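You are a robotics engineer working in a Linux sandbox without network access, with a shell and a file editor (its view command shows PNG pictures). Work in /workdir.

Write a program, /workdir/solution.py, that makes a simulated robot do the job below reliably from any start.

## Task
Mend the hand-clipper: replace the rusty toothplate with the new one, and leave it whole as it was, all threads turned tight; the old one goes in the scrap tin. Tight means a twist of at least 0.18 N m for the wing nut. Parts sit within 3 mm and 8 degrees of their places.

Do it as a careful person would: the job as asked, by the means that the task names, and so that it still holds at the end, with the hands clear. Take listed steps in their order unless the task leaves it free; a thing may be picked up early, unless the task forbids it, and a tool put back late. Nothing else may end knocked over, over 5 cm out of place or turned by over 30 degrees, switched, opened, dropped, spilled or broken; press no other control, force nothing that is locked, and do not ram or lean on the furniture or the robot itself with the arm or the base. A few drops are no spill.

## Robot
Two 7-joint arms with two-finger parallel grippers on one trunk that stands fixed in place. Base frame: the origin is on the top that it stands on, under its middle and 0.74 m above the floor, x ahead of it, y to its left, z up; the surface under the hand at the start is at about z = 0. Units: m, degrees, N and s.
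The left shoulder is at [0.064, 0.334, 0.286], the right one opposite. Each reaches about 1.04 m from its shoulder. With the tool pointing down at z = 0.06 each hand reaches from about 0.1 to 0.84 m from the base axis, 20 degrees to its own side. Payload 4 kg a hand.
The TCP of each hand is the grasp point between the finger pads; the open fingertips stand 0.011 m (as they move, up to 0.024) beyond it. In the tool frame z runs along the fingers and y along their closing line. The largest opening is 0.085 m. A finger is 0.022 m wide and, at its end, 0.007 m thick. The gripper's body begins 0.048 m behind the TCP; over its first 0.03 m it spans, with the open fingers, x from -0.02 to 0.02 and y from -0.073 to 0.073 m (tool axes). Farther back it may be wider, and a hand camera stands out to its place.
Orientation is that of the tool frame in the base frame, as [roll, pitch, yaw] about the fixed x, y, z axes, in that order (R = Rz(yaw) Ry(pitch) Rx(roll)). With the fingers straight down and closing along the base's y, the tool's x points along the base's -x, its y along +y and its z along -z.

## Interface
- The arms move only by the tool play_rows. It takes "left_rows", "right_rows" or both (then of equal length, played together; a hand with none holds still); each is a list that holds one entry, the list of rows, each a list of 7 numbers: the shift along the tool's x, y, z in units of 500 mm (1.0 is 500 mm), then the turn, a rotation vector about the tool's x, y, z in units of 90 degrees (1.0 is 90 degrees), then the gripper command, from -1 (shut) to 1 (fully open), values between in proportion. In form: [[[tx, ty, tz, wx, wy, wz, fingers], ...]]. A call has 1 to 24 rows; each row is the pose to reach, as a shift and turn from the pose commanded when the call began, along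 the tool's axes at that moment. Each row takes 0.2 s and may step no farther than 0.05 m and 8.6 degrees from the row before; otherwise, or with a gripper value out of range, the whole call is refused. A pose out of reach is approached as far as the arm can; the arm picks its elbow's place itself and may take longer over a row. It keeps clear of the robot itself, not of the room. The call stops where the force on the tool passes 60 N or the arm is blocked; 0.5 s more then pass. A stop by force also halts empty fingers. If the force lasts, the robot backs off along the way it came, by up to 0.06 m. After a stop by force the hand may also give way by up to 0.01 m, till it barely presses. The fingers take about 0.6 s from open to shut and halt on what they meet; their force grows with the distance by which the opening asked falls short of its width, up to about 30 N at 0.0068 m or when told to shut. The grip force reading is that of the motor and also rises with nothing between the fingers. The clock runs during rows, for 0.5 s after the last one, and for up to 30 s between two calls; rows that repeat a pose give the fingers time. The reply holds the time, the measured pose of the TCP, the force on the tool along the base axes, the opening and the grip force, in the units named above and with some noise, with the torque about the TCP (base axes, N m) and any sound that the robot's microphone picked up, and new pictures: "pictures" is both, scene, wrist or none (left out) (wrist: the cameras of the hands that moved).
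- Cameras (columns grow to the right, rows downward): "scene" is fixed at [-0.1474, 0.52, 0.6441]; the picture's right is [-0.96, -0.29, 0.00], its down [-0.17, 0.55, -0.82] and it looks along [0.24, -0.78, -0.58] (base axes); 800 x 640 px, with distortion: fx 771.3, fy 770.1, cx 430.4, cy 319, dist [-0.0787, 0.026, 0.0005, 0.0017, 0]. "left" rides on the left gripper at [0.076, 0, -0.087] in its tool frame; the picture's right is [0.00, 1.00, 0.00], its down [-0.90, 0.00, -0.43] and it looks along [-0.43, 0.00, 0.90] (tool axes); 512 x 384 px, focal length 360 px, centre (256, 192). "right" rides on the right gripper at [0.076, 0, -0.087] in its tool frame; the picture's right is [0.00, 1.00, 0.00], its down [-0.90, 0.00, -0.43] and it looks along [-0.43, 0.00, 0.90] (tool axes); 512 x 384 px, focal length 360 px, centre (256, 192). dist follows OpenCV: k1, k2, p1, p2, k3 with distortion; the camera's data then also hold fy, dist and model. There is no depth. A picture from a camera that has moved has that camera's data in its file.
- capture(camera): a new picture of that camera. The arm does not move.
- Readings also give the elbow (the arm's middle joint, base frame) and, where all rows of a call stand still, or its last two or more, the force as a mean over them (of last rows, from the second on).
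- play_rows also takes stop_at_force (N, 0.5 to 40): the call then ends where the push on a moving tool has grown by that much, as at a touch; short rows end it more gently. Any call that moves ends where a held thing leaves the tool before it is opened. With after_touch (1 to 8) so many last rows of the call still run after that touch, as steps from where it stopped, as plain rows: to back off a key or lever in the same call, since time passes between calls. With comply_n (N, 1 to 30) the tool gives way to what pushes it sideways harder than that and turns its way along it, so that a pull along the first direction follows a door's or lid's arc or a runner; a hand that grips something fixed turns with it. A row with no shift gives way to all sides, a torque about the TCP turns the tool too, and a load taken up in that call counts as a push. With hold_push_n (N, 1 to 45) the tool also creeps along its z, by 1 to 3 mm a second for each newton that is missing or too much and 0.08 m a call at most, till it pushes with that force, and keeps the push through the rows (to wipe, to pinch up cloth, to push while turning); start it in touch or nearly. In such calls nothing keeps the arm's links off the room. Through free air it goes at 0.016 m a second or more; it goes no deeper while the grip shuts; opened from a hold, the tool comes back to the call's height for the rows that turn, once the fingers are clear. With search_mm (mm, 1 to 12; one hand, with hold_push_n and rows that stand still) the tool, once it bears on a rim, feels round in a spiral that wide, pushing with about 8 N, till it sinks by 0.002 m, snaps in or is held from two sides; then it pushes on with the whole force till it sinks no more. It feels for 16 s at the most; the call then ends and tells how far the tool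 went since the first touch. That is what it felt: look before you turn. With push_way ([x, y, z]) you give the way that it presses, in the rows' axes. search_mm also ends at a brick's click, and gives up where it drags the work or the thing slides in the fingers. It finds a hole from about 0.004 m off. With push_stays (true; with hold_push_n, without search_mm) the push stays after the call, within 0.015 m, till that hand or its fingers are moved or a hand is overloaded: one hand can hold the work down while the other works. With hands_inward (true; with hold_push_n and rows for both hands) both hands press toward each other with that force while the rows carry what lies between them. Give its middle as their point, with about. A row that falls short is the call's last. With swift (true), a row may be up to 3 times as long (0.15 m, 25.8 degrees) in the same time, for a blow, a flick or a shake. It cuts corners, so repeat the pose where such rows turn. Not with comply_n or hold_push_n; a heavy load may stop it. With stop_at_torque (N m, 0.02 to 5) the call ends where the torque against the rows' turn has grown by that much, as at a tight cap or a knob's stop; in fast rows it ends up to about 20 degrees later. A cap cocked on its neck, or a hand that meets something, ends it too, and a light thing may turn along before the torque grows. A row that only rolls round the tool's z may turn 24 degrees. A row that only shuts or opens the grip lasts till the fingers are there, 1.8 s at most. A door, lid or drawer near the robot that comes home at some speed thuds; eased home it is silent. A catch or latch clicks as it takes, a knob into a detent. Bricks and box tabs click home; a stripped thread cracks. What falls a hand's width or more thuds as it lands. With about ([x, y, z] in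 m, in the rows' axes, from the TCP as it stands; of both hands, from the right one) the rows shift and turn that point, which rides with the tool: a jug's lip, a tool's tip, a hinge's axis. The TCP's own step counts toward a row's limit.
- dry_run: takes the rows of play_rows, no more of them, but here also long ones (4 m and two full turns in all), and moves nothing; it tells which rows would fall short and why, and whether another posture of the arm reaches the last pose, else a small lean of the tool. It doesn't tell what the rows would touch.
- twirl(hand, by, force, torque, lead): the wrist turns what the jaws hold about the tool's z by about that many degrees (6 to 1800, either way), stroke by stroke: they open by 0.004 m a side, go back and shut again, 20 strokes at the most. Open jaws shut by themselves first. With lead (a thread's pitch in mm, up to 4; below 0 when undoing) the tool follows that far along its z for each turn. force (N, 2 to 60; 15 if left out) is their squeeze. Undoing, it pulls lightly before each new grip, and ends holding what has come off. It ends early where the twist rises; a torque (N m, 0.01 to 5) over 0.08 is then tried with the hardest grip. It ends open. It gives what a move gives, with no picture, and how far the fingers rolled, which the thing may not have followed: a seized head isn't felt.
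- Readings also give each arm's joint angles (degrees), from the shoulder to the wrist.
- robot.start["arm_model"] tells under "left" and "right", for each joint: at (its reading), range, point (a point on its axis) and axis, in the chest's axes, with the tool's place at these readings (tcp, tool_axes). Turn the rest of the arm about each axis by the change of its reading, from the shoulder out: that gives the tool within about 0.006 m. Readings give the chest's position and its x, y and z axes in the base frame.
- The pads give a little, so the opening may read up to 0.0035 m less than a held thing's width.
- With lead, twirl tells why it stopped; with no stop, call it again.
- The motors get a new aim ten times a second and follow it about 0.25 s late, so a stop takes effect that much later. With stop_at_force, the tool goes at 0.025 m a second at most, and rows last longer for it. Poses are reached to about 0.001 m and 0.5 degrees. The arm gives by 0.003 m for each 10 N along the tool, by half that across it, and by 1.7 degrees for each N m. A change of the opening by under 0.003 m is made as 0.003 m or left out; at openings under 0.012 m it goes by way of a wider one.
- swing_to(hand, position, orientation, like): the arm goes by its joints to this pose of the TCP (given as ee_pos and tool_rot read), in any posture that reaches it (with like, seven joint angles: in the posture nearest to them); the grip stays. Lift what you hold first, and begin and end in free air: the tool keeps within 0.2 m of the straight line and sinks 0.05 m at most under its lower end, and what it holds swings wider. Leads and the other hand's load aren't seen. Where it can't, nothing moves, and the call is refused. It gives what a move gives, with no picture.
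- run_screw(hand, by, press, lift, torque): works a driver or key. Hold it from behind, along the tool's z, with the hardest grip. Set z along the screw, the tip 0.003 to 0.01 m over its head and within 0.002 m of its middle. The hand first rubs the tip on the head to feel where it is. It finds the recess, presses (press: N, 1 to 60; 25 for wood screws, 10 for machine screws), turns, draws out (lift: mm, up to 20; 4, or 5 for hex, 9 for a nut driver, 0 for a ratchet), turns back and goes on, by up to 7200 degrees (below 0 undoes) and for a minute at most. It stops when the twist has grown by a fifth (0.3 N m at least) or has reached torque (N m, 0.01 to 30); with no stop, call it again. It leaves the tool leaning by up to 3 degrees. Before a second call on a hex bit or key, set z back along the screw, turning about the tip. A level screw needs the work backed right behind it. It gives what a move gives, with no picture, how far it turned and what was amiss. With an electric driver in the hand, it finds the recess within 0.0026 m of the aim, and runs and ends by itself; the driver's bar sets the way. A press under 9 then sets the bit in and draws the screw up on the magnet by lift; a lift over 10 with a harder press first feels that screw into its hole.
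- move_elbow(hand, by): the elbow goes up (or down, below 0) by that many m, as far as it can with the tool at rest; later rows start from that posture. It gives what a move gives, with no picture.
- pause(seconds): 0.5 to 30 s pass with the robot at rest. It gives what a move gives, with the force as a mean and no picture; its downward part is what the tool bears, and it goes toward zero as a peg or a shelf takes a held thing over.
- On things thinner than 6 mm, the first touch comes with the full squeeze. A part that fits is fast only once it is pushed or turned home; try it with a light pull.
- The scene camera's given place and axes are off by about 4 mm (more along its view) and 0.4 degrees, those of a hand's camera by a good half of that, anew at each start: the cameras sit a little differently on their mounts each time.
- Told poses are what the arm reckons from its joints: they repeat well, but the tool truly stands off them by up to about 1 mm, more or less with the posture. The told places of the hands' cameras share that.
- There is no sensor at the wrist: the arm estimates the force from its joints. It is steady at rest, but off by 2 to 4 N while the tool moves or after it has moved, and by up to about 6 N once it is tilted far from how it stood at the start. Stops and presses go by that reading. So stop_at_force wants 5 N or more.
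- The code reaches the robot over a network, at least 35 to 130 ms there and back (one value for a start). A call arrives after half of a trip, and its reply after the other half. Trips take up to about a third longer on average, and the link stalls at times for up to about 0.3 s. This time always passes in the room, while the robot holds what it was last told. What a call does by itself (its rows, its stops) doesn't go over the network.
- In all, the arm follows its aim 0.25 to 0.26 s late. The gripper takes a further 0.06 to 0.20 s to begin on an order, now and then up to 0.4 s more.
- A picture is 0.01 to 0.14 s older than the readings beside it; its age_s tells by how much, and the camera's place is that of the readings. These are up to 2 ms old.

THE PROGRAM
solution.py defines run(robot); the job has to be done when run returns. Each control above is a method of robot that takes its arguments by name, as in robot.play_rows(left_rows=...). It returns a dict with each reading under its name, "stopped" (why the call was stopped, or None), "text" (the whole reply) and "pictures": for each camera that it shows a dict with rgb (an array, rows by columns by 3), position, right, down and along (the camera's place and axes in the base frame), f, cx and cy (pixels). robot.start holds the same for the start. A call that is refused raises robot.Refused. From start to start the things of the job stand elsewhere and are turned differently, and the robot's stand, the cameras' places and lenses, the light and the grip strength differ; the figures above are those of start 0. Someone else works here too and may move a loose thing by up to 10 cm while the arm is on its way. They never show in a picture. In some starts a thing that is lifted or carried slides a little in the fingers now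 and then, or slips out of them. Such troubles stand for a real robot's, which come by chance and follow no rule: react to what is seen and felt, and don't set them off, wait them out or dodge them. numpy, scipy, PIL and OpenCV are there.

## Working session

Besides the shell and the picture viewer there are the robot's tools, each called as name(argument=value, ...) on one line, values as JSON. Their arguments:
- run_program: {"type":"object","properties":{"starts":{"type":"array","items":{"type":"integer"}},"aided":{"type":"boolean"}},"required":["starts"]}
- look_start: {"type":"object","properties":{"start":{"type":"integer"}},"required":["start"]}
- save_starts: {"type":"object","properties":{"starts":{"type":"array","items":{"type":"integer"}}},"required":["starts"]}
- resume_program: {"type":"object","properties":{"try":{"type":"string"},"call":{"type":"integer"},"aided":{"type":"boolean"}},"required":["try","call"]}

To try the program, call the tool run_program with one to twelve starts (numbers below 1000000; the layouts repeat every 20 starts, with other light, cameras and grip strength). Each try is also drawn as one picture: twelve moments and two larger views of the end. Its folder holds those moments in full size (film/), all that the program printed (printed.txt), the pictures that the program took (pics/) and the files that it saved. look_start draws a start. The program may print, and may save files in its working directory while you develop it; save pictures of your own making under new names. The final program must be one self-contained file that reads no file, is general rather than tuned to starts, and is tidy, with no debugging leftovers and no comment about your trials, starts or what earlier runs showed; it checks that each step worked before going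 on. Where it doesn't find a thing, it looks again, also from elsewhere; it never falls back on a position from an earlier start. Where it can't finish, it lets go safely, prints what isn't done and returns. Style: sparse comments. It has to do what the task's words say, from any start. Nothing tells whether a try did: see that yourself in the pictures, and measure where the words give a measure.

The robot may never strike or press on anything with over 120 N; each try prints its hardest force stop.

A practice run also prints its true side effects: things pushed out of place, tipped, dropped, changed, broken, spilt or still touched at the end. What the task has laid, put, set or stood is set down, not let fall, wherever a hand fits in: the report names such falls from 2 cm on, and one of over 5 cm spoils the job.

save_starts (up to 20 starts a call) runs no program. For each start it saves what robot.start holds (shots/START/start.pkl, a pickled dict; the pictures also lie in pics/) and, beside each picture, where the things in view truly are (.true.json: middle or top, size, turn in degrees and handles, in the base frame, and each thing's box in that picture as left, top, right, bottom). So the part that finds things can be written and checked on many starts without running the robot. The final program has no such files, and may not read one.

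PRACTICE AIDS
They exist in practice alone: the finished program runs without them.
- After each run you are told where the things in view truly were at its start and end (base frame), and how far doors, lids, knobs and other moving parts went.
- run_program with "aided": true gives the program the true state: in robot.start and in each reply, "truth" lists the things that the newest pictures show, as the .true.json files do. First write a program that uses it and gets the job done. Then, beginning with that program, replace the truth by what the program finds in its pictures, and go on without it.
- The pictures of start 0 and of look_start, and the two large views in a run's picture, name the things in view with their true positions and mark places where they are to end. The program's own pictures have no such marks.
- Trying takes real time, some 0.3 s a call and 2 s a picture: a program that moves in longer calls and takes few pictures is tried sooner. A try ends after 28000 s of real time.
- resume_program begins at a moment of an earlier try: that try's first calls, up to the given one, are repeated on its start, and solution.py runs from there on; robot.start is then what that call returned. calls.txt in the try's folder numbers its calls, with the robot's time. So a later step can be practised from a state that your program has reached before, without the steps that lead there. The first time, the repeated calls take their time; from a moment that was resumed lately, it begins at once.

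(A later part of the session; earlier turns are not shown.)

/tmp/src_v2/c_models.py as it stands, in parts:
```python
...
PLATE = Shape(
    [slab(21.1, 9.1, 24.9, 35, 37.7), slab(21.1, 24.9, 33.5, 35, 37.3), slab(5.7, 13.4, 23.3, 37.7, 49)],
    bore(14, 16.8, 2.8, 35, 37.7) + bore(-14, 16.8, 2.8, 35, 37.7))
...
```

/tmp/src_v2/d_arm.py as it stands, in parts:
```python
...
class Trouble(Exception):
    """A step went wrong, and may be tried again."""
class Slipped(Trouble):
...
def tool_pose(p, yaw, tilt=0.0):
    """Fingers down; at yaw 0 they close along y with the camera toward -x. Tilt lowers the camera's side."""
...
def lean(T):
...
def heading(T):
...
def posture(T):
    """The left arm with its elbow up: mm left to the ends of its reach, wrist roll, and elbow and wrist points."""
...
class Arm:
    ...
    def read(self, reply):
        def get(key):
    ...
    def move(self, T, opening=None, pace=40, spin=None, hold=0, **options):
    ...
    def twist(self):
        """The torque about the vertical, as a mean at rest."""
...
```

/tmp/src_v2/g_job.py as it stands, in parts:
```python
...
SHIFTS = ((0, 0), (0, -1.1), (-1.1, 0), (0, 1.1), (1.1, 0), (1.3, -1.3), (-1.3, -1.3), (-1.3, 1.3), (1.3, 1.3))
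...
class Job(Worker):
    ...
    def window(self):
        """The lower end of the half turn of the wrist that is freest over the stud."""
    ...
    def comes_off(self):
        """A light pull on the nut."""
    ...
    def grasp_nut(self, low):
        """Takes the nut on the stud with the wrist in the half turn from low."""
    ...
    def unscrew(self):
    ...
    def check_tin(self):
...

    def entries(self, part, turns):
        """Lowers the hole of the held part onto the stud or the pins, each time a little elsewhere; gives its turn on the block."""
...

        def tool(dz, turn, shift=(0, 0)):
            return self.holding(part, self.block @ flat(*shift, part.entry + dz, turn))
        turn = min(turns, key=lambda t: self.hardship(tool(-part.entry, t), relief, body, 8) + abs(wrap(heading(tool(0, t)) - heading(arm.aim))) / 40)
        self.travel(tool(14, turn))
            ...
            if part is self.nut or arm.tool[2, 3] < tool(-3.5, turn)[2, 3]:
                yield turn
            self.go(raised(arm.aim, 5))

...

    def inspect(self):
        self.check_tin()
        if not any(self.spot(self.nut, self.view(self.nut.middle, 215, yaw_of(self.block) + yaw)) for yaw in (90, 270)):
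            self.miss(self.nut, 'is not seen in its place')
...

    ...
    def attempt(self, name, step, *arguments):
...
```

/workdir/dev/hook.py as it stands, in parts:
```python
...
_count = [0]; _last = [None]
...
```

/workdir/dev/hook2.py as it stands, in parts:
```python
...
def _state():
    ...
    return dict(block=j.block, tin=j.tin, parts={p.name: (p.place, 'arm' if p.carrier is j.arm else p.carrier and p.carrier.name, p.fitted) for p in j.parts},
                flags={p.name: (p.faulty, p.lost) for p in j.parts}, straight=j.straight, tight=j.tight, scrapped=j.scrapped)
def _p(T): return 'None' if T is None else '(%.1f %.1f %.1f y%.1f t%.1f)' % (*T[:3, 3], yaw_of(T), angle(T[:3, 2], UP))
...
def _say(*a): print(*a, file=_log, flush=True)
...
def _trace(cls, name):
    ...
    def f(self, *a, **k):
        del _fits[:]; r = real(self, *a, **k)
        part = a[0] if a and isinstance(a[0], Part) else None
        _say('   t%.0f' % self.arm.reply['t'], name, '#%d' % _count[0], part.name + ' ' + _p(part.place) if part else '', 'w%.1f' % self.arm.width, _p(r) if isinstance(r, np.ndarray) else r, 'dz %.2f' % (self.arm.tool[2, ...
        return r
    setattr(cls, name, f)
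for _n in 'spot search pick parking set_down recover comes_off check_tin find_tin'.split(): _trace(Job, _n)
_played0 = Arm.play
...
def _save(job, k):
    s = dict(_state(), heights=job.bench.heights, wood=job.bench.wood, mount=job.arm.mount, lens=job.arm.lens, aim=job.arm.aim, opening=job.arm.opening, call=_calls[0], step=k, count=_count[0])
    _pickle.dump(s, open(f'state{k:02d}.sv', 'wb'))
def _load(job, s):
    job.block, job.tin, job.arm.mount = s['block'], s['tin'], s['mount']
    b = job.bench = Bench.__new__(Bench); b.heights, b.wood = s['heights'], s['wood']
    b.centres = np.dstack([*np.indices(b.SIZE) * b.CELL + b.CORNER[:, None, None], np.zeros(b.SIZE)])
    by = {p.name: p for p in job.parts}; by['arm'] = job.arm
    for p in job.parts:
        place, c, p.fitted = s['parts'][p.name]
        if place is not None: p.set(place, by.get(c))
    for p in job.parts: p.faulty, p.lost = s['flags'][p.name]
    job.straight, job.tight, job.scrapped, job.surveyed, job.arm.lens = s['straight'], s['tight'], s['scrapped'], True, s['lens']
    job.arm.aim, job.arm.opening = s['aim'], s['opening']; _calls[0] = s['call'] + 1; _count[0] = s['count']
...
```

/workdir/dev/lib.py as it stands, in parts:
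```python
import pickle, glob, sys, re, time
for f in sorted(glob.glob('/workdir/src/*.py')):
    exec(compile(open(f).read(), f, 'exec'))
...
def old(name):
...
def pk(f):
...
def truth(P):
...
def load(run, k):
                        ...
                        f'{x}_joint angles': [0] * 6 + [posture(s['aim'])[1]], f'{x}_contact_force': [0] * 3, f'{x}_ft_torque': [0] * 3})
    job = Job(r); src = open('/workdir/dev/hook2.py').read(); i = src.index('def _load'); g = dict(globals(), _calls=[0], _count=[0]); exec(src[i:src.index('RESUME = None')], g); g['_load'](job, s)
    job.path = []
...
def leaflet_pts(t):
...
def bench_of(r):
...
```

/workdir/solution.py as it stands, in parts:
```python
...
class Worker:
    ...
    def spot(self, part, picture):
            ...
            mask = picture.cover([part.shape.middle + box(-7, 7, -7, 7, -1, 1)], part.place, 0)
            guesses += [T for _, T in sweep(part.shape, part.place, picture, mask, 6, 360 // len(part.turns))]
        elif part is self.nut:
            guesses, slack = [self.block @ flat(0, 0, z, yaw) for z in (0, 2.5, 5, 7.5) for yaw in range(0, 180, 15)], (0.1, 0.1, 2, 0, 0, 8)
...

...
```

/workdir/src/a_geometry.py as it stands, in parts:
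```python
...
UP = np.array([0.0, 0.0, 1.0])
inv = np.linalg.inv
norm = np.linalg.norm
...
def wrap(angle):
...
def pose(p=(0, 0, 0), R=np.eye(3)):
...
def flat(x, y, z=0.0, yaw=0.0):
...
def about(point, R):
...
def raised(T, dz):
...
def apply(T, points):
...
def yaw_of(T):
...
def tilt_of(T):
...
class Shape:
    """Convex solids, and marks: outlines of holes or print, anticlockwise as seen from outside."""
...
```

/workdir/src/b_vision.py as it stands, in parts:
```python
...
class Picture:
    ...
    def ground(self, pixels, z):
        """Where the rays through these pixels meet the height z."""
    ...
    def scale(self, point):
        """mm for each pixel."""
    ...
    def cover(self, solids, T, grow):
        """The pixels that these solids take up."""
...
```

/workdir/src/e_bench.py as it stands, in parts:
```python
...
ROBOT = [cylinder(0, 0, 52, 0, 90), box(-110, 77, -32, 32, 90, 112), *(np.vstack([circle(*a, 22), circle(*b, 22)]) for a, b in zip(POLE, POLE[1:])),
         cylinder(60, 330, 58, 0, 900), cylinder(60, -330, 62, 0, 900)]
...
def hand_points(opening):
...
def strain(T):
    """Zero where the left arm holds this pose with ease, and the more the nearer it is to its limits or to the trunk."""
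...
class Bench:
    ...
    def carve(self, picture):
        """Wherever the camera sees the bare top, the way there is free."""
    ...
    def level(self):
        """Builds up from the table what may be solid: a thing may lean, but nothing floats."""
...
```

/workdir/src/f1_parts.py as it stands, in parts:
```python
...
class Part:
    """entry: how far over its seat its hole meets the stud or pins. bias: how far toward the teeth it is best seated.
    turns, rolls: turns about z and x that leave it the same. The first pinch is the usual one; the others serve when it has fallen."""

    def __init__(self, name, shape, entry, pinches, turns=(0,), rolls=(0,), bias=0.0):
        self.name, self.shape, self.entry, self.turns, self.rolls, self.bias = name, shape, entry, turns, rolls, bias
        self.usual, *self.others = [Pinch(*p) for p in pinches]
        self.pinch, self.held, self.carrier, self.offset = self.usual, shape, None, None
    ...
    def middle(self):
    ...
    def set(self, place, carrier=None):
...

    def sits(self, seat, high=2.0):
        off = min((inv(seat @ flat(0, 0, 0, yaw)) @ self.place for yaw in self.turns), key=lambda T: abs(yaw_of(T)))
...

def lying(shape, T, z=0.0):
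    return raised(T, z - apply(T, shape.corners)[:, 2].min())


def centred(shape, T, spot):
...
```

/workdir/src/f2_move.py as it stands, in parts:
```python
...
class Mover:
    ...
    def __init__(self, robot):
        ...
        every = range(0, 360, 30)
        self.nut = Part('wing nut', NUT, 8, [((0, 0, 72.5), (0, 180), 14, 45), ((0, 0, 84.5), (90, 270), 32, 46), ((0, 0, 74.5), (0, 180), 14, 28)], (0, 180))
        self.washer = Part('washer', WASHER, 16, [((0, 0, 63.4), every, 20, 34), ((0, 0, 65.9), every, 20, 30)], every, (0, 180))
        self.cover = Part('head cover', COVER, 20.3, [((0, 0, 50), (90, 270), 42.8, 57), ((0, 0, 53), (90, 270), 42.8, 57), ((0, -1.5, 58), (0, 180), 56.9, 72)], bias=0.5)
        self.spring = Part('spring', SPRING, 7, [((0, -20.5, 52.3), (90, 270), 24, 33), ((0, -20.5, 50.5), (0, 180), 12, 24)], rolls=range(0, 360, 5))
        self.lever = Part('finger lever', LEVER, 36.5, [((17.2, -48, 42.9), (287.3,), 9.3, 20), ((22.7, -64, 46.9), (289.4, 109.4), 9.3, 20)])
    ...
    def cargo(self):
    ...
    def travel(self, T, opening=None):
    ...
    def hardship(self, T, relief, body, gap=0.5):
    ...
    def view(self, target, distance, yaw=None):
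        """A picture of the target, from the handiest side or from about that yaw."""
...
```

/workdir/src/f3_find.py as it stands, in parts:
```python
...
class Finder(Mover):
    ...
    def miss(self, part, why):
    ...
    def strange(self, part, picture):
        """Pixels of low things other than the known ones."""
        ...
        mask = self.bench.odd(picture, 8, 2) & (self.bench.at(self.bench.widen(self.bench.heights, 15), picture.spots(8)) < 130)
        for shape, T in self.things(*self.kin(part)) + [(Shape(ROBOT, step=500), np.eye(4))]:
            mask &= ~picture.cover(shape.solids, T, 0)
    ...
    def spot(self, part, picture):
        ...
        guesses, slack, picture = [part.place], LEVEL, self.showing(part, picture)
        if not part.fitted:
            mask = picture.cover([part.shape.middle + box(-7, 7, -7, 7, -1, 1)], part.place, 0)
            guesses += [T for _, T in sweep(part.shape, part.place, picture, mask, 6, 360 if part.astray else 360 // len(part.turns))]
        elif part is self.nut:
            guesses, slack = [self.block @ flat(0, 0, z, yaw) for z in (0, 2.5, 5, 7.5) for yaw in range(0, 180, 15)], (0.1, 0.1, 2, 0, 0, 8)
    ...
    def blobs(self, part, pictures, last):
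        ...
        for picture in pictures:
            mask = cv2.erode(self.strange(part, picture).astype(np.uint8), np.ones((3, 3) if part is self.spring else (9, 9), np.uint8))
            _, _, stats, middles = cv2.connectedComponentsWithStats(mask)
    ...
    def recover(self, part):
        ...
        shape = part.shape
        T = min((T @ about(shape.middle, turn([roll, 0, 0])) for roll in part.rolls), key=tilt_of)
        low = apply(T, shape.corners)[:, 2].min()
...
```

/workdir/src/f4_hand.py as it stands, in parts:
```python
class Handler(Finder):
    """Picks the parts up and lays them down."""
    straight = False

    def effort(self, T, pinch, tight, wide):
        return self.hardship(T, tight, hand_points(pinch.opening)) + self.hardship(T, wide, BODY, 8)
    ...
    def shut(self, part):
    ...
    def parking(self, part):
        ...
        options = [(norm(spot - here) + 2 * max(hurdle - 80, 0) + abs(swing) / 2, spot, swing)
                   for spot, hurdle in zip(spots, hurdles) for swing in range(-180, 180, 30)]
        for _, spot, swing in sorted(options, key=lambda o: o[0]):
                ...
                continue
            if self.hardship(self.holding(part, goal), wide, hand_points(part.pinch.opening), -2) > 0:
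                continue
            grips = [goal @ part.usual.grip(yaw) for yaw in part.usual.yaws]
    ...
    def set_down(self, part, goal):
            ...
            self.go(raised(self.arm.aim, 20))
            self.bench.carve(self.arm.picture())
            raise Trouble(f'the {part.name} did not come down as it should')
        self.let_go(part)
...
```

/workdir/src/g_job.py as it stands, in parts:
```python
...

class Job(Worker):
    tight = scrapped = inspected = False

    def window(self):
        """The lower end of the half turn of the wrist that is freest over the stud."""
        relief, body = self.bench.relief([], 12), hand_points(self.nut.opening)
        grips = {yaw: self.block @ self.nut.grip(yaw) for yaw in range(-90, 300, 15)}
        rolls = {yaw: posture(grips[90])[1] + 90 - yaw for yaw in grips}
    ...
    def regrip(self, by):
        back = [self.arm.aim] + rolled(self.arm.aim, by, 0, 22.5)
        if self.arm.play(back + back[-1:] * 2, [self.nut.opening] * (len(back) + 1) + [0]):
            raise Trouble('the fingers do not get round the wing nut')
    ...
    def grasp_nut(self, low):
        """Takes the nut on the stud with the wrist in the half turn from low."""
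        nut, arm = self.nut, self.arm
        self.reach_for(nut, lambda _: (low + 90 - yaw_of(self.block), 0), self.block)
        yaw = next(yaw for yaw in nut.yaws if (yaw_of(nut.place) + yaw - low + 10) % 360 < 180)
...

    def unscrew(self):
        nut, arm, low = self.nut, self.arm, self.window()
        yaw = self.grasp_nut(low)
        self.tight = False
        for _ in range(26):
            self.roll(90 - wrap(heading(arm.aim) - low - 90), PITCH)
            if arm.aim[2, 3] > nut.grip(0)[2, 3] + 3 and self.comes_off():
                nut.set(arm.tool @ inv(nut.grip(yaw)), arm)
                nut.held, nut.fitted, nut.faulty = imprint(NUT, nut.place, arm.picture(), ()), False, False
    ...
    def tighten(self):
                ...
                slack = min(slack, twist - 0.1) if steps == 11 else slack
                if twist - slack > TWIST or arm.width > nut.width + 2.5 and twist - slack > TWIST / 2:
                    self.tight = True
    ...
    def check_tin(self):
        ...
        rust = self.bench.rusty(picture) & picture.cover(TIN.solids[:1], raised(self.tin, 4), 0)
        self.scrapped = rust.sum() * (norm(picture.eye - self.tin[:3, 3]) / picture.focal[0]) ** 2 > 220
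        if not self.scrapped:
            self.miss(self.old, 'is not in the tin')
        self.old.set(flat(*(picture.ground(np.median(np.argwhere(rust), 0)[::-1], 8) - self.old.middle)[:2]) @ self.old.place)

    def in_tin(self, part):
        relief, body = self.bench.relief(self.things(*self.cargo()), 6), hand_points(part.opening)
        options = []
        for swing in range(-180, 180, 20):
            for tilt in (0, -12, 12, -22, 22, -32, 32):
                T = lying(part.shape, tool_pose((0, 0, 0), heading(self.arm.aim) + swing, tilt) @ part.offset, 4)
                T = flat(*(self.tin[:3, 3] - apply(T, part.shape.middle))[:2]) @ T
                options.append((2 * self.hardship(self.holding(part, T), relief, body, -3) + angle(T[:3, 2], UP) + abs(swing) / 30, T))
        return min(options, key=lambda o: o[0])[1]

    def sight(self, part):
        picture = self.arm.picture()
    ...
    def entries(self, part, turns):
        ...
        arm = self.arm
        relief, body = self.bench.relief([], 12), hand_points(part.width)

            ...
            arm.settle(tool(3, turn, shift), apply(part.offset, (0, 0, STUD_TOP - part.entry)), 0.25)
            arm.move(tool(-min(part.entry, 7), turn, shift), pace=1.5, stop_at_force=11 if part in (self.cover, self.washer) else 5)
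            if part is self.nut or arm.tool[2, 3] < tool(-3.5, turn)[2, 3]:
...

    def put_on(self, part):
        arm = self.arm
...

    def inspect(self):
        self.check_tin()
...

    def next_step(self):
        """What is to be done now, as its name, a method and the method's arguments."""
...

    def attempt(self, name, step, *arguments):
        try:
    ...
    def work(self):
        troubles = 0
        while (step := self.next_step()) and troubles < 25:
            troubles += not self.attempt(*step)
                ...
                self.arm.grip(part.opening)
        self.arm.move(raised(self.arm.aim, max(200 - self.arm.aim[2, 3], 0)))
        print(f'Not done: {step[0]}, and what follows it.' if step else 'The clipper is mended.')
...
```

```bash
cd /workdir; cat > /tmp/ed.py <<'EOF'
def sub(f, a, b, n=1):
    s = open(f).read(); assert s.count(a) >= 1, (f, a[:60]); assert n != 1 or s.count(a) == 1, (f, a[:60], s.count(a))
    open(f, 'w').write(s.replace(a, b))
def cut(f, a, b, new):
    s = open(f).read(); assert s.count(a) == 1, (f, a, s.count(a)); i = s.index(a); j = s.index(b, i + 1) if b else len(s)
    open(f, 'w').write(s[:i] + new + s[j:])
A, B, C, D, E_, F1, F2, F3, F4, G = ['/workdir/src/' + x for x in ('a_geometry.py', 'b_vision.py', 'c_models.py', 'd_arm.py', 'e_bench.py', 'f1_parts.py', 'f2_move.py', 'f3_find.py', 'f4_hand.py', 'g_job.py')]
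EOF
cat > /tmp/e.py <<'EOF'
exec(open('/tmp/ed.py').read())
sub(F4, "            self.bench.carve(self.arm.picture())\n", "            self.shunned += (apply(goal, part.shape.middle),)\n")
sub(F4, "    straight = False\n\n    def effort", "    straight, shunned = False, ()\n\n    def effort")
sub(F4, "for spot, hurdle in zip(spots, hurdles) for swing in range(-180, 180, 30)]", "for spot, hurdle in zip(spots, hurdles) if all(norm(spot - s) > 60 for s in self.shunned) for swing in range(-180, 180, 30)]")
sub(G, "class Job(Worker):\n    tight = scrapped = inspected = False", "class Job(Handler):\n    tight = scrapped = inspected = False")
sub(G, "hand_points(self.nut.opening)", "hand_points(self.nut.usual.opening)")
sub(G, "self.block @ self.nut.grip(yaw)", "self.block @ self.nut.usual.grip(yaw)")
sub(G, "[self.nut.opening] * (len", "[self.nut.usual.opening] * (len")
cut(G, "        nut, arm = self.nut, self.arm\n        self.reach_for(nut,", "    def unscrew(", '''        nut = self.nut
        nut.pinch = nut.usual
        self.reach_for(nut, lambda _: self.block @ nut.usual.grip(low + 90 - yaw_of(self.block)))
        grip = nut.usual.grip(next(yaw for yaw in nut.usual.yaws if (yaw_of(nut.place) + yaw - low + 10) % 360 < 180))
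        self.approach(nut, nut.place @ grip)
        self.shut(nut)
        return grip

''')
sub(G, "        yaw = self.grasp_nut(low)\n", "        grip = self.grasp_nut(low)\n")
sub(G, "if arm.aim[2, 3] > nut.grip(0)[2, 3] + 3 and self.comes_off():", "if arm.aim[2, 3] > grip[2, 3] + 3 and self.comes_off():")
sub(G, "nut.set(arm.tool @ inv(nut.grip(yaw)), arm)", "nut.set(arm.tool @ inv(grip), arm)")
sub(G, "        self.grasp_nut(low)\n        lowest, slack, steps = nut.grip(0)[2, 3] - 0.5, arm.twist(), 0", "        lowest = self.grasp_nut(low)[2, 3] - 0.5\n        slack, steps = arm.twist(), 0")
sub(G, "arm.width > nut.width + 2.5", "arm.width > nut.usual.width + 2.5")
sub(G, "(norm(picture.eye - self.tin[:3, 3]) / picture.focal[0]) ** 2 > 220", "picture.scale(self.tin[:3, 3]) ** 2 > 220")
sub(G, "        self.old.set(flat(*(picture.ground(np.median(np.argwhere(rust), 0)[::-1], 8) - self.old.middle)[:2]) @ self.old.place)", "        self.old.set(centred(PLATE, self.old.place, picture.ground(np.median(np.argwhere(rust), 0)[::-1], 8)))")
sub(G, "hand_points(part.opening)\n        options = []", "hand_points(part.pinch.opening)\n        options = []")
cut(G, "                T = lying(part.shape, tool_pose((0, 0, 0), heading(self.arm.aim) + swing, tilt)", "        return min(options, key=lambda o: o[0])[1]\n\n    def sight", '''                T = centred(part.shape, lying(part.shape, tool_pose((0, 0, 0), heading(self.arm.aim) + swing, tilt) @ part.offset, 4), self.tin[:3, 3])
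                options.append((2 * self.hardship(self.holding(part, T), relief, body, -3) + min(tilt_of(T), 40) + abs(tilt) / 9 + abs(swing) / 30, T))
''')
sub(G, "hand_points(part.width)", "hand_points(part.pinch.width)")
sub(G, "arm.move(tool(-min(part.entry, 7), turn, shift), pace=1.5,", "arm.move(tool(-14 if part is self.nut else -min(part.entry, 7), turn, shift), pace=1.5,")
cut(G, "    def put_on(self, part):", "    def inspect(", '''    def press(self, T, shift):
        """Shifts the held part, and lowers it till it is borne. Returns how far over T the tool then stands."""
        arm, goal = self.arm, pose(self.block[:3, :3] @ (*shift, 0)) @ T
        if any(shift):
            arm.move(raised(goal, arm.tool[2, 3] - goal[2, 3]), hold=1)
        arm.move(raised(goal, -2), pace=1.5, stop_at_force=5)
        return arm.tool[2, 3] - T[2, 3]

    def put_on(self, part):
        arm = self.arm
        turn = next(self.entries(part, part.turns), None)
        if turn is None:
            raise Trouble(f'the {part.name} does not go on')
        seat = self.block @ flat(0, 0, 0, turn)
        T = raised(arm.aim, self.holding(part, seat)[2, 3] - arm.aim[2, 3])
        if arm.aim[2, 3] > T[2, 3] + 4:
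            arm.move(raised(T, 3), pace=4, stop_at_force=8)
        for shift in SHIFTS[:5]:
            if (high := self.press(T, shift)) < 0.9:
                break
        if part.bias or any(shift):
            high = self.press(T, (0, part.bias))
        if high > (2 if part.slid or part.failures > 1 else 1.1):
            part.failures += 1
            if part.failures > 1 and part is not self.new:
                self.stack()[-1 if part.failures == 2 else 0].faulty = True
            raise Trouble(f'the {part.name} does not go home')
        self.let_go(part)
        part.set(seat)
        part.fitted = True
        arm.move(raised(arm.aim, 20), 85)
        picture = arm.picture()
        if not self.spot(part, picture):
            self.miss(part, 'is not seen in its place')
        part.faulty = not part.sits(self.block)
        if part is self.spring and not part.faulty:
            part.set(self.lever.place, self.lever)
        if part is self.lever and not part.faulty and not self.sprung(picture):
            self.miss(self.spring, 'is not in its place')

''')
cut(G, "    def next_step(self):", "    def attempt(", '''    def order(self):
        return [p for p in (self.new, self.handle, self.lever, self.spring, self.cover, self.washer, self.nut) if p.carrier is not self.lever]

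    def stack(self):
        return [p for p in [self.old] + self.order() if p.fitted]

    def next_step(self):
        """What is to be done now, as its name, a method and the method's arguments."""
        if not self.surveyed:
            return 'find the things', self.survey
        for part in self.parts:
            if part.lost:
                return f'find the {part.name}', self.recover, part
        order, stack = self.order(), self.stack()
        held = next((p for p in self.parts if p.carrier is self.arm), None)
        stray = max((p for p in self.parts if p.astray), key=lambda p: p.middle[2], default=None)
        sound = stack == order[:len(stack)] and not any(p.faulty for p in stack)
        wanted = stray or (None if not sound else self.old if not self.scrapped else order[len(stack)] if stack != order else None)
        if held is self.old:
            return 'put the rusty toothplate in the tin', self.scrap
        if held and held is wanted and self.straight:
            return (f'put on the {held.name}', self.start_nut) if held is self.nut else (f'put on the {held.name}', self.put_on, held)
        if held:
            return f'lay the {held.name} aside', self.park, held
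        if wanted:
            return f'pick up the {wanted.name}', self.pick, wanted
        if not sound:
            return ('unscrew the wing nut', self.unscrew) if stack[-1] is self.nut else (f'take off the {stack[-1].name}', self.pick, stack[-1])
        if not self.tight:
            return 'tighten the wing nut', self.tighten
        if not self.inspected:
            return 'look the work over', self.inspect
        return None

    def mend(self, trouble):
        """Gets the hand into free air again."""
        self.straight = False
        for part in self.parts:
            if part.astray or part.carrier is self.arm and isinstance(trouble, Slipped):
                part.set(part.place)
                part.lost, part.fitted = True, False
        if not self.cargo():
            self.arm.grip(max(self.arm.opening, min(self.arm.width + 12, 85)))
        self.arm.move(raised(self.arm.aim, np.clip(135 - self.arm.aim[2, 3], 0, 60)), pace=5, stop_at_force=20)

''')
cut(G, "        troubles = 0\n", "        self.arm.move(raised(self.arm.aim, max(200", '''        steps = troubles = 0
        while (step := self.next_step()) and steps < 150 and troubles < 25:
            steps, troubles = steps + 1, troubles + (not self.attempt(*step))
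        for part in self.parts:
            if part.carrier is self.arm and not self.attempt(f'lay the {part.name} aside', self.park, part):
                self.arm.move(raised(self.arm.aim, -200), pace=4, stop_at_force=6)
                self.arm.grip(part.pinch.opening)
''')
EOF
python /tmp/e.py; cat src/*.py > /tmp/all.py; python -m py_compile /tmp/all.py; grep -n "\.width\|\.opening\|\.grip(\|\.yaws\|\.tip" src/g_job.py | cut -c1-170
```

```text
17:        relief, body = self.bench.relief([], 12), hand_points(self.nut.usual.opening)
18:        grips = {yaw: self.block @ self.nut.usual.grip(yaw) for yaw in range(-90, 300, 15)}
38:        if self.arm.play(back + back[-1:] * 2, [self.nut.usual.opening] * (len(back) + 1) + [0]):
46:        self.reach_for(nut, lambda _: self.block @ nut.usual.grip(low + 90 - yaw_of(self.block)))
47:        grip = nut.usual.grip(next(yaw for yaw in nut.usual.yaws if (yaw_of(nut.place) + yaw - low + 10) % 360 < 180))
93:                if twist - slack > TWIST or arm.width > nut.usual.width + 2.5 and twist - slack > TWIST / 2:
128:        relief, body = self.bench.relief(self.things(*self.cargo()), 6), hand_points(part.pinch.opening)
145:        relief, body = self.bench.relief([], 12), hand_points(part.pinch.width)
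251:            self.arm.grip(max(self.arm.opening, min(self.arm.width + 12, 85)))
271:                self.arm.grip(part.pinch.opening)
```

```bash
cd /workdir; cat > /tmp/e.py <<'EOF'
exec(open('/tmp/ed.py').read())
cut(F1, '    """entry: how far over', "        self.usual, *self.others", '''    """entry: how far over its seat its hole meets the stud or pins. The first pinch is the usual one; the others serve when it has fallen.
    turns, rolls: turns about z and x that leave it the same. play: by how much it may sit turned. bias: how far forward it is best seated."""

    def __init__(self, name, shape, entry, pinches, turns=(0,), rolls=(0,), play=6, bias=0.0):
        self.name, self.shape, self.entry, self.turns, self.rolls, self.play, self.bias = name, shape, entry, turns, rolls, play, bias
''')
cut(F1, "    def sits(self, seat, high=2.0):", "\n\ndef lying(", '''    def turned(self, yaw, roll=0):
        return about(self.shape.middle, turn(UP * yaw) @ turn([roll, 0, 0]))

    def sits(self, seat, high=2.0):
        off = inv(seat) @ self.place
        gap, yaw = apply(off, self.shape.middle) - self.shape.middle, min(abs(wrap(yaw_of(off) - t)) for t in self.turns)
        return norm(gap[:2]) < 2.7 and abs(gap[2]) < high and tilt_of(off) < 7 and yaw < self.play
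''')
sub(F2, "((0, 0, 74.5), (0, 180), 14, 28)], (0, 180))", "((0, 0, 74.5), (0, 180), 14, 28)], (0, 180), play=180)")
sub(F2, "every, (0, 180))", "every, (0, 180), play=180)")
sub(F2, "rolls=range(0, 360, 5))", "(0, 180), range(0, 360, 5), play=10)")
sub(F3, "T = min((T @ about(shape.middle, turn([roll, 0, 0])) for roll in part.rolls), key=tilt_of)", "T = min((T @ part.turned(0, roll) for roll in part.rolls), key=tilt_of)")
sub(F3, " + [(Shape(ROBOT, step=500), np.eye(4))]:", ":")
sub(F3, "            mask = cv2.erode(self.strange(part, picture).astype(np.uint8),", "            mask = self.strange(part, picture) & ~picture.cover(ROBOT, np.eye(4), 0)\n            mask = cv2.erode(mask.astype(np.uint8),")
sub(F3, "        if not part.fitted:\n            mask = picture.cover", "        if not (part.fitted or part.astray):\n            mask = picture.cover")
sub(F3, "6, 360 if part.astray else 360 // len(part.turns))]\n        elif part is self.nut:", "6, 360 // len(part.turns))]\n        elif part.fitted and part is self.nut:")
sub(G, "self.block @ flat(*shift, part.entry + dz, turn))", "self.block @ flat(*shift, part.entry + dz) @ part.turned(yaw))")
s = open(G).read(); i, j = s.index("    def entries("), s.index("    def press(")
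s = s[:i] + s[i:j].replace("dz, turn, shift", "dz, yaw, shift").replace("turn = min(turns", "yaw = min(turns").replace(", turn)", ", yaw)").replace(", turn, shift)", ", yaw, shift)").replace("yield turn", "yield yaw") + s[j:]
open(G, 'w').write(s)
sub(G, "        turn = next(self.entries(part, part.turns), None)\n        if turn is None:", "        yaw = next(self.entries(part, part.turns), None)\n        if yaw is None:")
sub(G, "seat = self.block @ flat(0, 0, 0, turn)", "seat = self.block @ part.turned(yaw)")
sub(G, "    def inspect(self):\n        self.check_tin()\n", '''    def find(self, part):
        """A rusty plate that has fallen into the tin is set down anew once, and else left there."""
        self.recover(part)
        if part is self.nut:
            self.tight = False
        if part is self.old and (np.abs(apply(inv(self.tin), part.middle)) < (50, 38, 22)).all():
            part.failures += 1
            self.scrapped, part.astray = part.failures > 1, part.failures < 2

    def inspect(self):
        if self.old.failures < 2:
            self.check_tin()
''')
sub(G, "return f'find the {part.name}', self.recover, part", "return f'find the {part.name}', self.find, part")
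H = '/workdir/dev/hook2.py'
sub(H, "flags={p.name: (p.faulty, p.lost) for p in j.parts}", "flags={p.name: (p.faulty, p.lost) for p in j.parts}, more={p.name: dict(astray=p.astray, slid=p.slid, failures=p.failures) for p in j.parts}, pinch={p.name: ([p.usual] + p.others).index(p.pinch) for p in j.parts}")
sub(H, "heights=job.bench.heights, wood", "free=np.packbits(job.bench.free), known=job.bench.known, wood")
sub(H, "b.heights, b.wood = s['heights'], s['wood']", "b.wood, b.known = s['wood'], s['known']; b.free = np.unpackbits(s['free']).reshape(30, *b.SIZE) > 0; b.level()")
sub(H, "    for p in job.parts: p.faulty, p.lost = s['flags'][p.name]\n", """    for p in job.parts:
        p.faulty, p.lost = s['flags'][p.name]
        if 'more' in s: p.__dict__.update(s['more'][p.name]); p.pinch = ([p.usual] + p.others)[s['pinch'][p.name]]
""")
sub(H, "for _n in 'spot search pick parking set_down recover comes_off check_tin find_tin'.split(): _trace(Job, _n)", """for _n in 'spot search pick parking set_down recover comes_off check_tin find_tin press choose_grip'.split(): _trace(Job, _n)
_discern = Job.discern
def _discern1(self, part, target, reach, pictures):
    t0 = _time.process_time(); T, score = _discern(self, part, target, reach, pictures)
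    tr = [t for t in (_last[0] or []) if t['name'].endswith(part.name)]
    _say('      discern #%d' % _count[0], part.name, target, reach, 'score %.2f' % score, 'cpu %.0f' % (_time.process_time() - t0), *([] if T is None else [apply(T, part.shape.middle), 'yaw %.0f tilt %.0f' % (yaw_of(T), tilt_of(T))]), *[(t['centre'], t['yaw'], t['tilt'], t['foot_top_z']) for t in tr])
    _pickle.dump(dict(name=part.name, target=target, reach=reach, count=_count[0], state=_state(), T=T, score=score), open('discern%03d.dc' % _count[0], 'wb'))
    return T, score
Job.discern = _discern1""")
sub(H, "_p(r) if isinstance(r, np.ndarray) else r,", "_p(r) if isinstance(r, np.ndarray) else '%.2f' % r if isinstance(r, float) else r,")
sub(H, "if name in ('spot', 'pick') and _fits else '')", "if name in ('spot', 'pick') and _fits else '', *(['fitted', part.fitted, 'astray', part.astray] if name == 'recover' else ['pinch', part.pinch.width, 'lean', lean(r)] if name == 'choose_grip' else []))")
sub(H, "        part = a[0] if a and isinstance(a[0], Part) else None\n", "        part = a[0] if a and isinstance(a[0], Part) else None\n        if name == 'choose_grip' and norm(lean(r)) < 1: return r\n")
EOF
python /tmp/e.py; sed -n '/def entries/,/def press/p' src/g_job.py
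cat > dev/conv.py <<'EOF'
exec(open('/workdir/dev/lib.py').read())
for r in sys.argv[1:]:
    b, st, P = bench_of(r)
    for f in glob.glob(f'/workdir/runs/{r}/state*.sv'):
        s = pickle.load(open(f, 'rb'))
        if 'free' not in s: s.update(free=np.packbits(b.free), known=b.known); pickle.dump(s, open(f, 'wb'))
EOF
python dev/conv.py 020_start20 021_start22 021_start23 021_start29 021_start30 021_start39; grep "^[0-9]" runs/021_start23/log.txt | cut -c1-80
```

```text
    def entries(self, part, turns):
        """Lowers the hole of the held part onto the stud or the pins, each time a little elsewhere; gives its turn on the block."""
        arm = self.arm
        relief, body = self.bench.relief([], 12), hand_points(part.pinch.width)

        def tool(dz, yaw, shift=(0, 0)):
            return self.holding(part, self.block @ flat(*shift, part.entry + dz) @ part.turned(yaw))
        yaw = min(turns, key=lambda t: self.hardship(tool(-part.entry, t), relief, body, 8) + abs(wrap(heading(tool(0, t)) - heading(arm.aim))) / 40)
        self.travel(tool(14, yaw))
        self.sight(part)
        for shift in SHIFTS:
            self.go(tool(3, yaw, shift), hold=1)
            self.sight(part)
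            self.go(tool(3, yaw, shift))
            arm.settle(tool(3, yaw, shift), apply(part.offset, (0, 0, STUD_TOP - part.entry)), 0.25)
            arm.move(tool(-14 if part is self.nut else -min(part.entry, 7), yaw, shift), pace=1.5, stop_at_force=11 if part in (self.cover, self.washer) else 5)
            if part is self.nut or arm.tool[2, 3] < tool(-3.5, yaw)[2, 3]:
                yield yaw
            self.go(raised(arm.aim, 5))

    def press(self, T, shift):
0 find the things | call 0 t 0 cpu 0
1 unscrew the wing nut | call 35 t 58 cpu 17
2 lay the wing nut aside | call 86 t 199 cpu 18
3 take off the washer | call 95 t 209 cpu 18
4 lay the washer aside | call 104 t 219 cpu 19
5 take off the head cover | call 114 t 229 cpu 19
6 lay the head cover aside | call 126 t 243 cpu 19
7 take off the finger lever | call 136 t 253 cpu 20
8 lay the finger lever aside | call 148 t 268 cpu 20
9 take off the thumb handle | call 158 t 278 cpu 21
10 lay the thumb handle aside | call 173 t 295 cpu 21
11 take off the rusty toothplate | call 183 t 306 cpu 21
12 put the rusty toothplate in the tin | call 193 t 317 cpu 22
13 pick up the new toothplate | call 205 t 331 cpu 24
14 put on the new toothplate | call 218 t 352 cpu 25
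15 pick up the thumb handle | call 236 t 374 cpu 25
16 put on the thumb handle | call 249 t 392 cpu 25
17 pick up the finger lever | call 267 t 413 cpu 26
18 put on the finger lever | call 276 t 423 cpu 26
19 pick up the head cover | call 294 t 442 cpu 27
20 put on the head cover | call 306 t 454 cpu 27
21 pick up the washer | call 325 t 473 cpu 28
22 find the washer | call 332 t 489 cpu 28
23 pick up the washer | call 335 t 493 cpu 28
24 put on the washer | call 349 t 508 cpu 29
25 pick up the wing nut | call 365 t 524 cpu 29
26 put on the wing nut | call 376 t 535 cpu 29
27 tighten the wing nut | call 395 t 560 cpu 29
28 look the work over | call 449 t 694 cpu 30
29 None | call 456 t 702 cpu 32
```

```bash
cd /workdir; cat > dev/dry.py <<'EOF'
exec(open('/workdir/dev/lib.py').read())
def dry(r, verbose=False, tweak=None):
    global fit, imprint
    job = load(r, 1); P = [pk(f) for f in sorted(glob.glob(f'/workdir/runs/{r}/*.pk'))[:11]]
    T, pts = leaflet_pts(truth(P)['clipper leaflet']); X = apply(T, pts)
    from scipy.spatial import cKDTree; tree = cKDTree(X)
    arm = job.arm; real = arm.play
    def play(poses, openings=None, **o):
        who = sys._getframe(2).f_code.co_name
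        up = {'set_down': 7, 'press': 2, 'entries': 11 if job.nut.carrier else 0}.get(who, 0) if o.get('stop_at_force') == 5 else 0
        real([raised(P, up) for P in poses], openings)
        if openings and openings[-1] == 0: arm.width = job.cur.pinch.width - 0.7
        return 'touch' if up else None
    arm.play = play; arm.raise_elbow = lambda: None; arm.picture = lambda: None; arm.twist = lambda: 0
    job.spot = lambda *a: True; job.regard = job.sight = lambda *a: None; job.showing = lambda *a: None; job.find_tin = lambda *a: True
    def check_tin(): job.view(job.tin[:3, 3], 260); job.scrapped = True
    job.check_tin = check_tin
    job.comes_off = lambda: job.nut.fitted
    def tighten():
        job.grasp_nut(job.window()); job.tight = True; job.let_go(job.nut)
    job.tighten = tighten
    fit = lambda shape, T, *a, **k: (T, 1); imprint = lambda s, *a: s
    if tweak: tweak(job)
    out = []; t0 = time.time()
    for k in range(60):
        step = job.next_step()
        if not step: break
        job.cur = step[2] if len(step) > 2 else job.nut; n = len(job.path); arm.joints[6] = posture(arm.aim)[1]
        ok = job.attempt(*step); path = job.path[n:]
        gap = min(tree.query(apply(P, hand_points(40)))[0].min() for P in path[::2]) if path else 99
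        out.append((step[0], ok, gap, max([P[2, 3] for P in path] or [0]), max([strain(P) for P in path] or [0])))
        if verbose: print(k, *[round(v) if isinstance(v, float) else v for v in out[-1]], job.cur.middle.round(), 'tilt %.0f' % tilt_of(job.cur.place))
    print(r, 'steps', len(out), 'troubles', sum(not o[1] for o in out), 'gap %.0f' % min(o[2] for o in out), min(out, key=lambda o: o[2])[0], '| top', [round(o[3]) for o in out if 'lay' in o[0] or 'put on' in o[0]], 'strain %.0f' % max(o[4] for o in out), 'cpu %.0f' % (time.time() - t0))
    return job
if __name__ == '__main__' and len(sys.argv) > 1:
    for r in sys.argv[1:]: dry(r, len(sys.argv) == 2)
EOF
python dev/dry.py 020_start20 021_start22 021_start23 021_start29 021_start30 021_start39
```

```text
020_start20 steps 26 troubles 0 gap 49 lay the washer aside | top [125, 122, 125, 122, 122, 127, 118, 118, 122, 138, 130] strain 13 cpu 23
021_start22 steps 28 troubles 0 gap 21 lay the wing nut aside | top [125, 122, 195, 206, 178, 62, 127, 174, 202, 122, 138, 130] strain 56 cpu 10
021_start23 steps 60 troubles 0 gap 55 pick up the thumb handle | top [124, 122, 125, 122, 122, 127, 118, 118, 122, 138, 130, 130, 130, 130, 130, 130, 130, 130, 130, 130] strain 10 cpu 43
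021_start29 steps 60 troubles 0 gap 40 pick up the head cover | top [124, 122, 125, 122, 122, 160, 127, 118, 118, 122, 138, 130, 130, 130, 130, 130, 130, 130, 130, 130] strain 14 cpu 22
021_start30 steps 28 troubles 0 gap 49 lay the wing nut aside | top [124, 122, 125, 122, 122, 76, 127, 118, 118, 122, 138, 130] strain 33 cpu 16
021_start39 steps 28 troubles 0 gap 30 lay the washer aside | top [125, 122, 125, 122, 122, 62, 127, 118, 118, 122, 138, 130] strain 14 cpu 19
```

```bash
cd /workdir; sed -i 's/job.tight = True; job.let_go(job.nut)/job.tight = True; job.let_go(job.nut); job.nut.set(job.block)/' dev/dry.py; python dev/dry.py 021_start22; python dev/dry.py 021_start23 021_start29
```

```text
0 unscrew the wing nut True 56 147 0 [140. -65.  93.] tilt 0
1 lay the wing nut aside True 21 125 0 [212.  40.   9.] tilt 0
2 take off the washer True 22 133 0 [140. -65.  86.] tilt 0
3 lay the washer aside True 32 122 0 [140.  28.   4.] tilt 0
4 take off the head cover True 61 117 0 [140. -67.  75.] tilt 0
5 lay the head cover aside True 23 195 0 [296.  88.  11.] tilt 0
6 take off the finger lever True 24 155 13 [ 153. -125.   87.] tilt 0
7 lay the finger lever aside True 64 206 14 [344. 172.   5.] tilt 0
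8 take off the thumb handle True 37 108 14 [ 123. -131.   90.] tilt 0
9 lay the thumb handle aside True 49 178 0 [416. 208.   8.] tilt 0
10 take off the rusty toothplate True 61 110 14 [140. -44.  52.] tilt 0
11 put the rusty toothplate in the tin True 57 148 0 [212.  40.   9.] tilt 0
12 pick up the new toothplate True 122 134 35 [ 59. 218.  19.] tilt 0
13 lay the new toothplate aside True 168 62 56 [332. 316.   7.] tilt 0
14 pick up the new toothplate True 215 75 0 [332. 316.  19.] tilt 0
15 put on the new toothplate True 63 127 3 [140. -44.  42.] tilt 0
16 pick up the thumb handle True 56 111 0 [416. 208.  20.] tilt 0
17 put on the thumb handle True 48 174 0 [ 123. -131.   43.] tilt 0
18 pick up the finger lever True 39 111 14 [344. 172.  17.] tilt 0
19 put on the finger lever True 47 202 14 [ 153. -125.   47.] tilt 0
20 pick up the head cover True 23 160 13 [296.  88.  23.] tilt 0
21 put on the head cover True 39 122 4 [140. -67.  51.] tilt 0
22 pick up the washer True 64 122 4 [140.  28.  16.] tilt 0
23 put on the washer True 69 138 0 [140. -65.  66.] tilt 0
24 pick up the wing nut True 26 130 0 [212.  40.  21.] tilt 0
25 put on the wing nut True 46 130 0 [140. -65.  82.] tilt 0
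26 tighten the wing nut True 94 145 0 [140. -65.  79.] tilt 0
27 look the work over True 109 186 0 [140. -65.  79.] tilt 0
021_start22 steps 28 troubles 0 gap 21 lay the wing nut aside | top [125, 122, 195, 206, 178, 62, 127, 174, 202, 122, 138, 130] strain 56 cpu 9
021_start23 steps 26 troubles 0 gap 55 pick up the thumb handle | top [124, 122, 125, 122, 122, 127, 118, 118, 122, 138, 130] strain 10 cpu 18
021_start29 steps 28 troubles 0 gap 40 pick up the head cover | top [124, 122, 125, 122, 122, 160, 127, 118, 118, 122, 138, 130] strain 14 cpu 11
```

```bash
cd /workdir; cat > dev/drops.py <<'EOF'

MAXT = 99
def _settle(job, limit=12):
    for _ in range(limit):
        held = [p for p in job.parts if p.carrier is job.arm]
        if not (held or any(p.lost or p.astray for p in job.parts)): return True
        step = job.next_step()
        if held and not any(p.lost for p in job.parts) and held[0] is not job.old: step = ('lay aside', job.park, held[0])
        job.attempt(*step)
    return False
def _drop(job, name, xy, z, tilt=0, swing=0, roll=0):
    part = getattr(job, name); _say('=== DROP', name, xy, z, tilt, swing, roll)
    if not job.attempt('pick', job.pick, part): return
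    goal = centred(part.shape, lying(part.shape, flat(0, 0, 0, yaw_of(job.block) + swing + (0 if name in ('lever', 'handle', 'cover', 'new', 'old') else 0)) @ pose(R=turn([tilt, roll, 0])), z), apply(job.block, (*xy, 0)))
    T = job.holding(part, goal)
    job.travel(raised(T, 30)); job.arm.move(T, pace=5, stop_at_force=6); job.arm.grip(part.pinch.opening + 15)
    job.mend(Slipped('test'))
    _say('=== RESULT', name, _settle(job))
def extra(job):
    global STOP
    STOP = None
    for d in DROPS:
        try: _drop(job, *d)
        except Trouble as e: _say('=== FAILED', repr(e)); _settle(job)
        except Exception as e: _say(_tb.format_exc()); print('CRASH', repr(e)); return
EOF
cat dev/drops.py - > /tmp/x.py <<'EOF'
DROPS = [('cover', (10, -12), 84), ('nut', (53, -40), 75), ('washer', (24, -20), 60), ('new', (-54, -45), 70), ('lever', (45, -70), 70, 0, 20), ('handle', (-8, -50), 86, 0, 10)]
EOF
STOP=13 dev/build.sh runs/021_start23/state13.sv /tmp/x.py
```

```text
resume at call 205
```

resume_program(try="021_start23", call=205, aided=true)

```text
start 23: the program ran to its end; ended at 352 s after 18 calls; force stops 0; side effects: none; picture: runs/022_start23/film.png
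truly, at the start (base frame, m): new toothplate middle [0.363, -0.113, 0.007], turned -128.0 degrees; thumb handle middle [0.272, -0.279, 0.044], turned 0.0 degrees; finger lever middle [0.303, -0.274, 0.047], turned 0.0 degrees; head cover middle [0.29, -0.216, 0.051], turned 0.0 degrees; brass washer middle [0.29, -0.215, 0.066], turned 0.0 degrees; wing nut middle [0.29, -0.215, 0.079], turned 0.0 degrees; rusty toothplate middle [0.29, -0.193, 0.042], turned 0.0 degrees; scrap tin top [0.279, 0.019, 0.004], turned 121.0 degrees; clipper leaflet middle [0.591, -0.24, 0.133], turned -94.0 degrees; scrap tin middle [0.279, 0.019, 0.012], turned 121.0 degrees
truly, at the end (base frame, m): new toothplate middle [0.363, -0.113, 0.007], turned -128.0 degrees; finger lever middle [0.14, -0.151, 0.005], turned -30.0 degrees; coil spring middle [0.148, -0.111, 0.009], turned -30.0 degrees; head cover middle [0.294, -0.229, 0.06], turned 3.0 degrees; brass washer middle [0.187, -0.212, 0.004], turned 0.0 degrees; wing nut middle [0.283, -0.115, 0.01], turned 159.0 degrees; rusty toothplate middle [0.279, 0.018, 0.011], turned 0.0 degrees; scrap tin top [0.279, 0.019, 0.004], turned 121.0 degrees; scrap tin middle [0.279, 0.019, 0.012], turned 121.0 degrees; clipper leaflet middle [0.591, -0.24, 0.133], turned -94.0 degrees; brass thumb nut middle [0.11, -0.515, 0.007], turned -89.0 degrees
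stopped at 13
CRASH IndexError('list index out of range')
```

```bash
cd /workdir; cut -c1-220 runs/022_start23/log.txt
```

```text
=== DROP cover (10, -12) 84 0 0 0
   t335 spot #37 head cover (404.1 -211.5 -40.0 y-0.1 t0.0) w85.3 True  score 0.77
   t347 pick #38 head cover (404.8 -211.4 -28.0 y-0.1 t0.1) w42.8 None  score 0.58
      play {'stop_at_force': 6} None at [ 300.3 -226.   115.7] goal [ 300.36 -226.01  116.43] F [-0.7  0.2  0.7] tq [-0.07 -0.07  0.12] q7 -147.8 []
Traceback (most recent call last):
  File "solution.py", line 1635, in run
    job.work(); print('steps', _k[0])
    ~~~~~~~~^^
  File "solution.py", line 1490, in work
    while (step := self.next_step()) and steps < 150 and troubles < 25:
                   ~~~~~~~~~~~~~~^^
  File "solution.py", line 1612, in _next1
    if _k[0] == globals().get('STOP'): raise _Stop()
                                       ^^^^^^^^^^^^^
<run_path>._Stop

During handling of the above exception, another exception occurred:

Traceback (most recent call last):
  File "solution.py", line 1664, in extra
    try: _drop(job, *d)
         ~~~~~^^^^^^^^^
  File "solution.py", line 1658, in _drop
    job.mend(Slipped('test'))
    ~~~~~~~~^^^^^^^^^^^^^^^^^
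  File "solution.py", line 1618, in _mend1
    _say('   TROUBLE', repr(trouble), 'call', _calls[0], 'at', _p(job.arm.tool), _tb.format_tb(trouble.__traceback__)[-1].split('\n')[0][-30:])
                                                                                 ~~~~~~~~~~~~~~~~~~~~~~~~~~~~~~~~~~~~^^^^
IndexError: list index out of range
```

```bash
cd /workdir; sed -i "s/_tb.format_tb(trouble.__traceback__)\[-1\]/(_tb.format_tb(trouble.__traceback__) or [''])[-1]/" dev/hook2.py; STOP=13 dev/build.sh runs/021_start23/state13.sv /tmp/x.py
```

```text
resume at call 205
```

resume_program(try="021_start23", call=205, aided=true)

```text
start 23: the program ran to its end; ended at 495 s after 106 calls; force stops 0; side effects: none; picture: runs/023_start23/film.png
truly, at the start (base frame, m): new toothplate middle [0.363, -0.113, 0.007], turned -128.0 degrees; thumb handle middle [0.272, -0.279, 0.044], turned 0.0 degrees; finger lever middle [0.303, -0.274, 0.047], turned 0.0 degrees; head cover middle [0.29, -0.216, 0.051], turned 0.0 degrees; brass washer middle [0.29, -0.215, 0.066], turned 0.0 degrees; wing nut middle [0.29, -0.215, 0.079], turned 0.0 degrees; rusty toothplate middle [0.29, -0.193, 0.042], turned 0.0 degrees; scrap tin top [0.279, 0.019, 0.004], turned 121.0 degrees; clipper leaflet middle [0.591, -0.24, 0.133], turned -94.0 degrees; scrap tin middle [0.279, 0.019, 0.012], turned 121.0 degrees
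truly, at the end (base frame, m): new toothplate middle [0.357, -0.105, 0.007], turned -104.0 degrees; thumb handle middle [0.427, -0.055, 0.008], turned 29.0 degrees; head cover middle [0.416, -0.188, 0.011], turned -90.0 degrees; wing nut middle [0.285, -0.105, 0.01], turned 164.0 degrees; rusty toothplate middle [0.279, 0.018, 0.011], turned 0.0 degrees; scrap tin top [0.279, 0.019, 0.004], turned 121.0 degrees; scrap tin middle [0.279, 0.019, 0.012], turned 121.0 degrees; clipper leaflet middle [0.591, -0.24, 0.133], turned -94.0 degrees; brass thumb nut middle [0.11, -0.515, 0.007], turned -89.0 degrees
stopped at 13
    short [ 296.3 -146.5  131.8] t 445.1 ['left hand out of reach, approached as far as the arm can: row 1 (row 1: joint 7 at its end (1 is at the shoulder); short by 0.004 m and 1.0 degrees)']
    short [ 291.5 -132.4  106.6] t 447.5 ["left hand out of reach, approached as far as the arm can: row 2 (row 2: the arm would meet the robot's body; short by 0.029 m and 0.0 degrees)"]
lay aside: the arm did not get where it was sent
    short [ 265.8 -124.4   58.7] t 460.9 ["left hand out of reach, approached as far as the arm can: row 1 (row 1: the arm would meet the robot's body; short by 0.009 m and 1.0 degrees)"]
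pick: the arm did not get where it was sent
    short [ 265.9 -124.    62.2] t 462.7 ["left hand out of reach, approached as far as the arm can: row 2 (row 2: the arm would meet the robot's body; short by 0.007 m and 0.0 degrees)"]
    short [ 335.3 -137.8  129.9] t 475.4 ['left hand out of reach, approached as far as the arm can: row 4 (row 4: joint 6, 7 at its end (1 is at the shoulder); short by 0.013 m and 9.0 degrees)']
    short [ 338.8 -105.4   60.6] t 487.2 ['left hand out of reach, approached as far as the arm can: row 1 (row 1: joint 7 at its end (1 is at the shoulder); short by 0.003 m and 1.0 degrees)']
pick: the arm did not get where it was sent
    short [ 338.6 -104.9  120.4] t 492.8 ['left hand out of reach, approached as far as the arm can: row 1 (row 1: joint 7 at its end (1 is at the shoulder); short by 0.008 m and 7.0 degrees)']
pick: the arm did not get where it was sent
```

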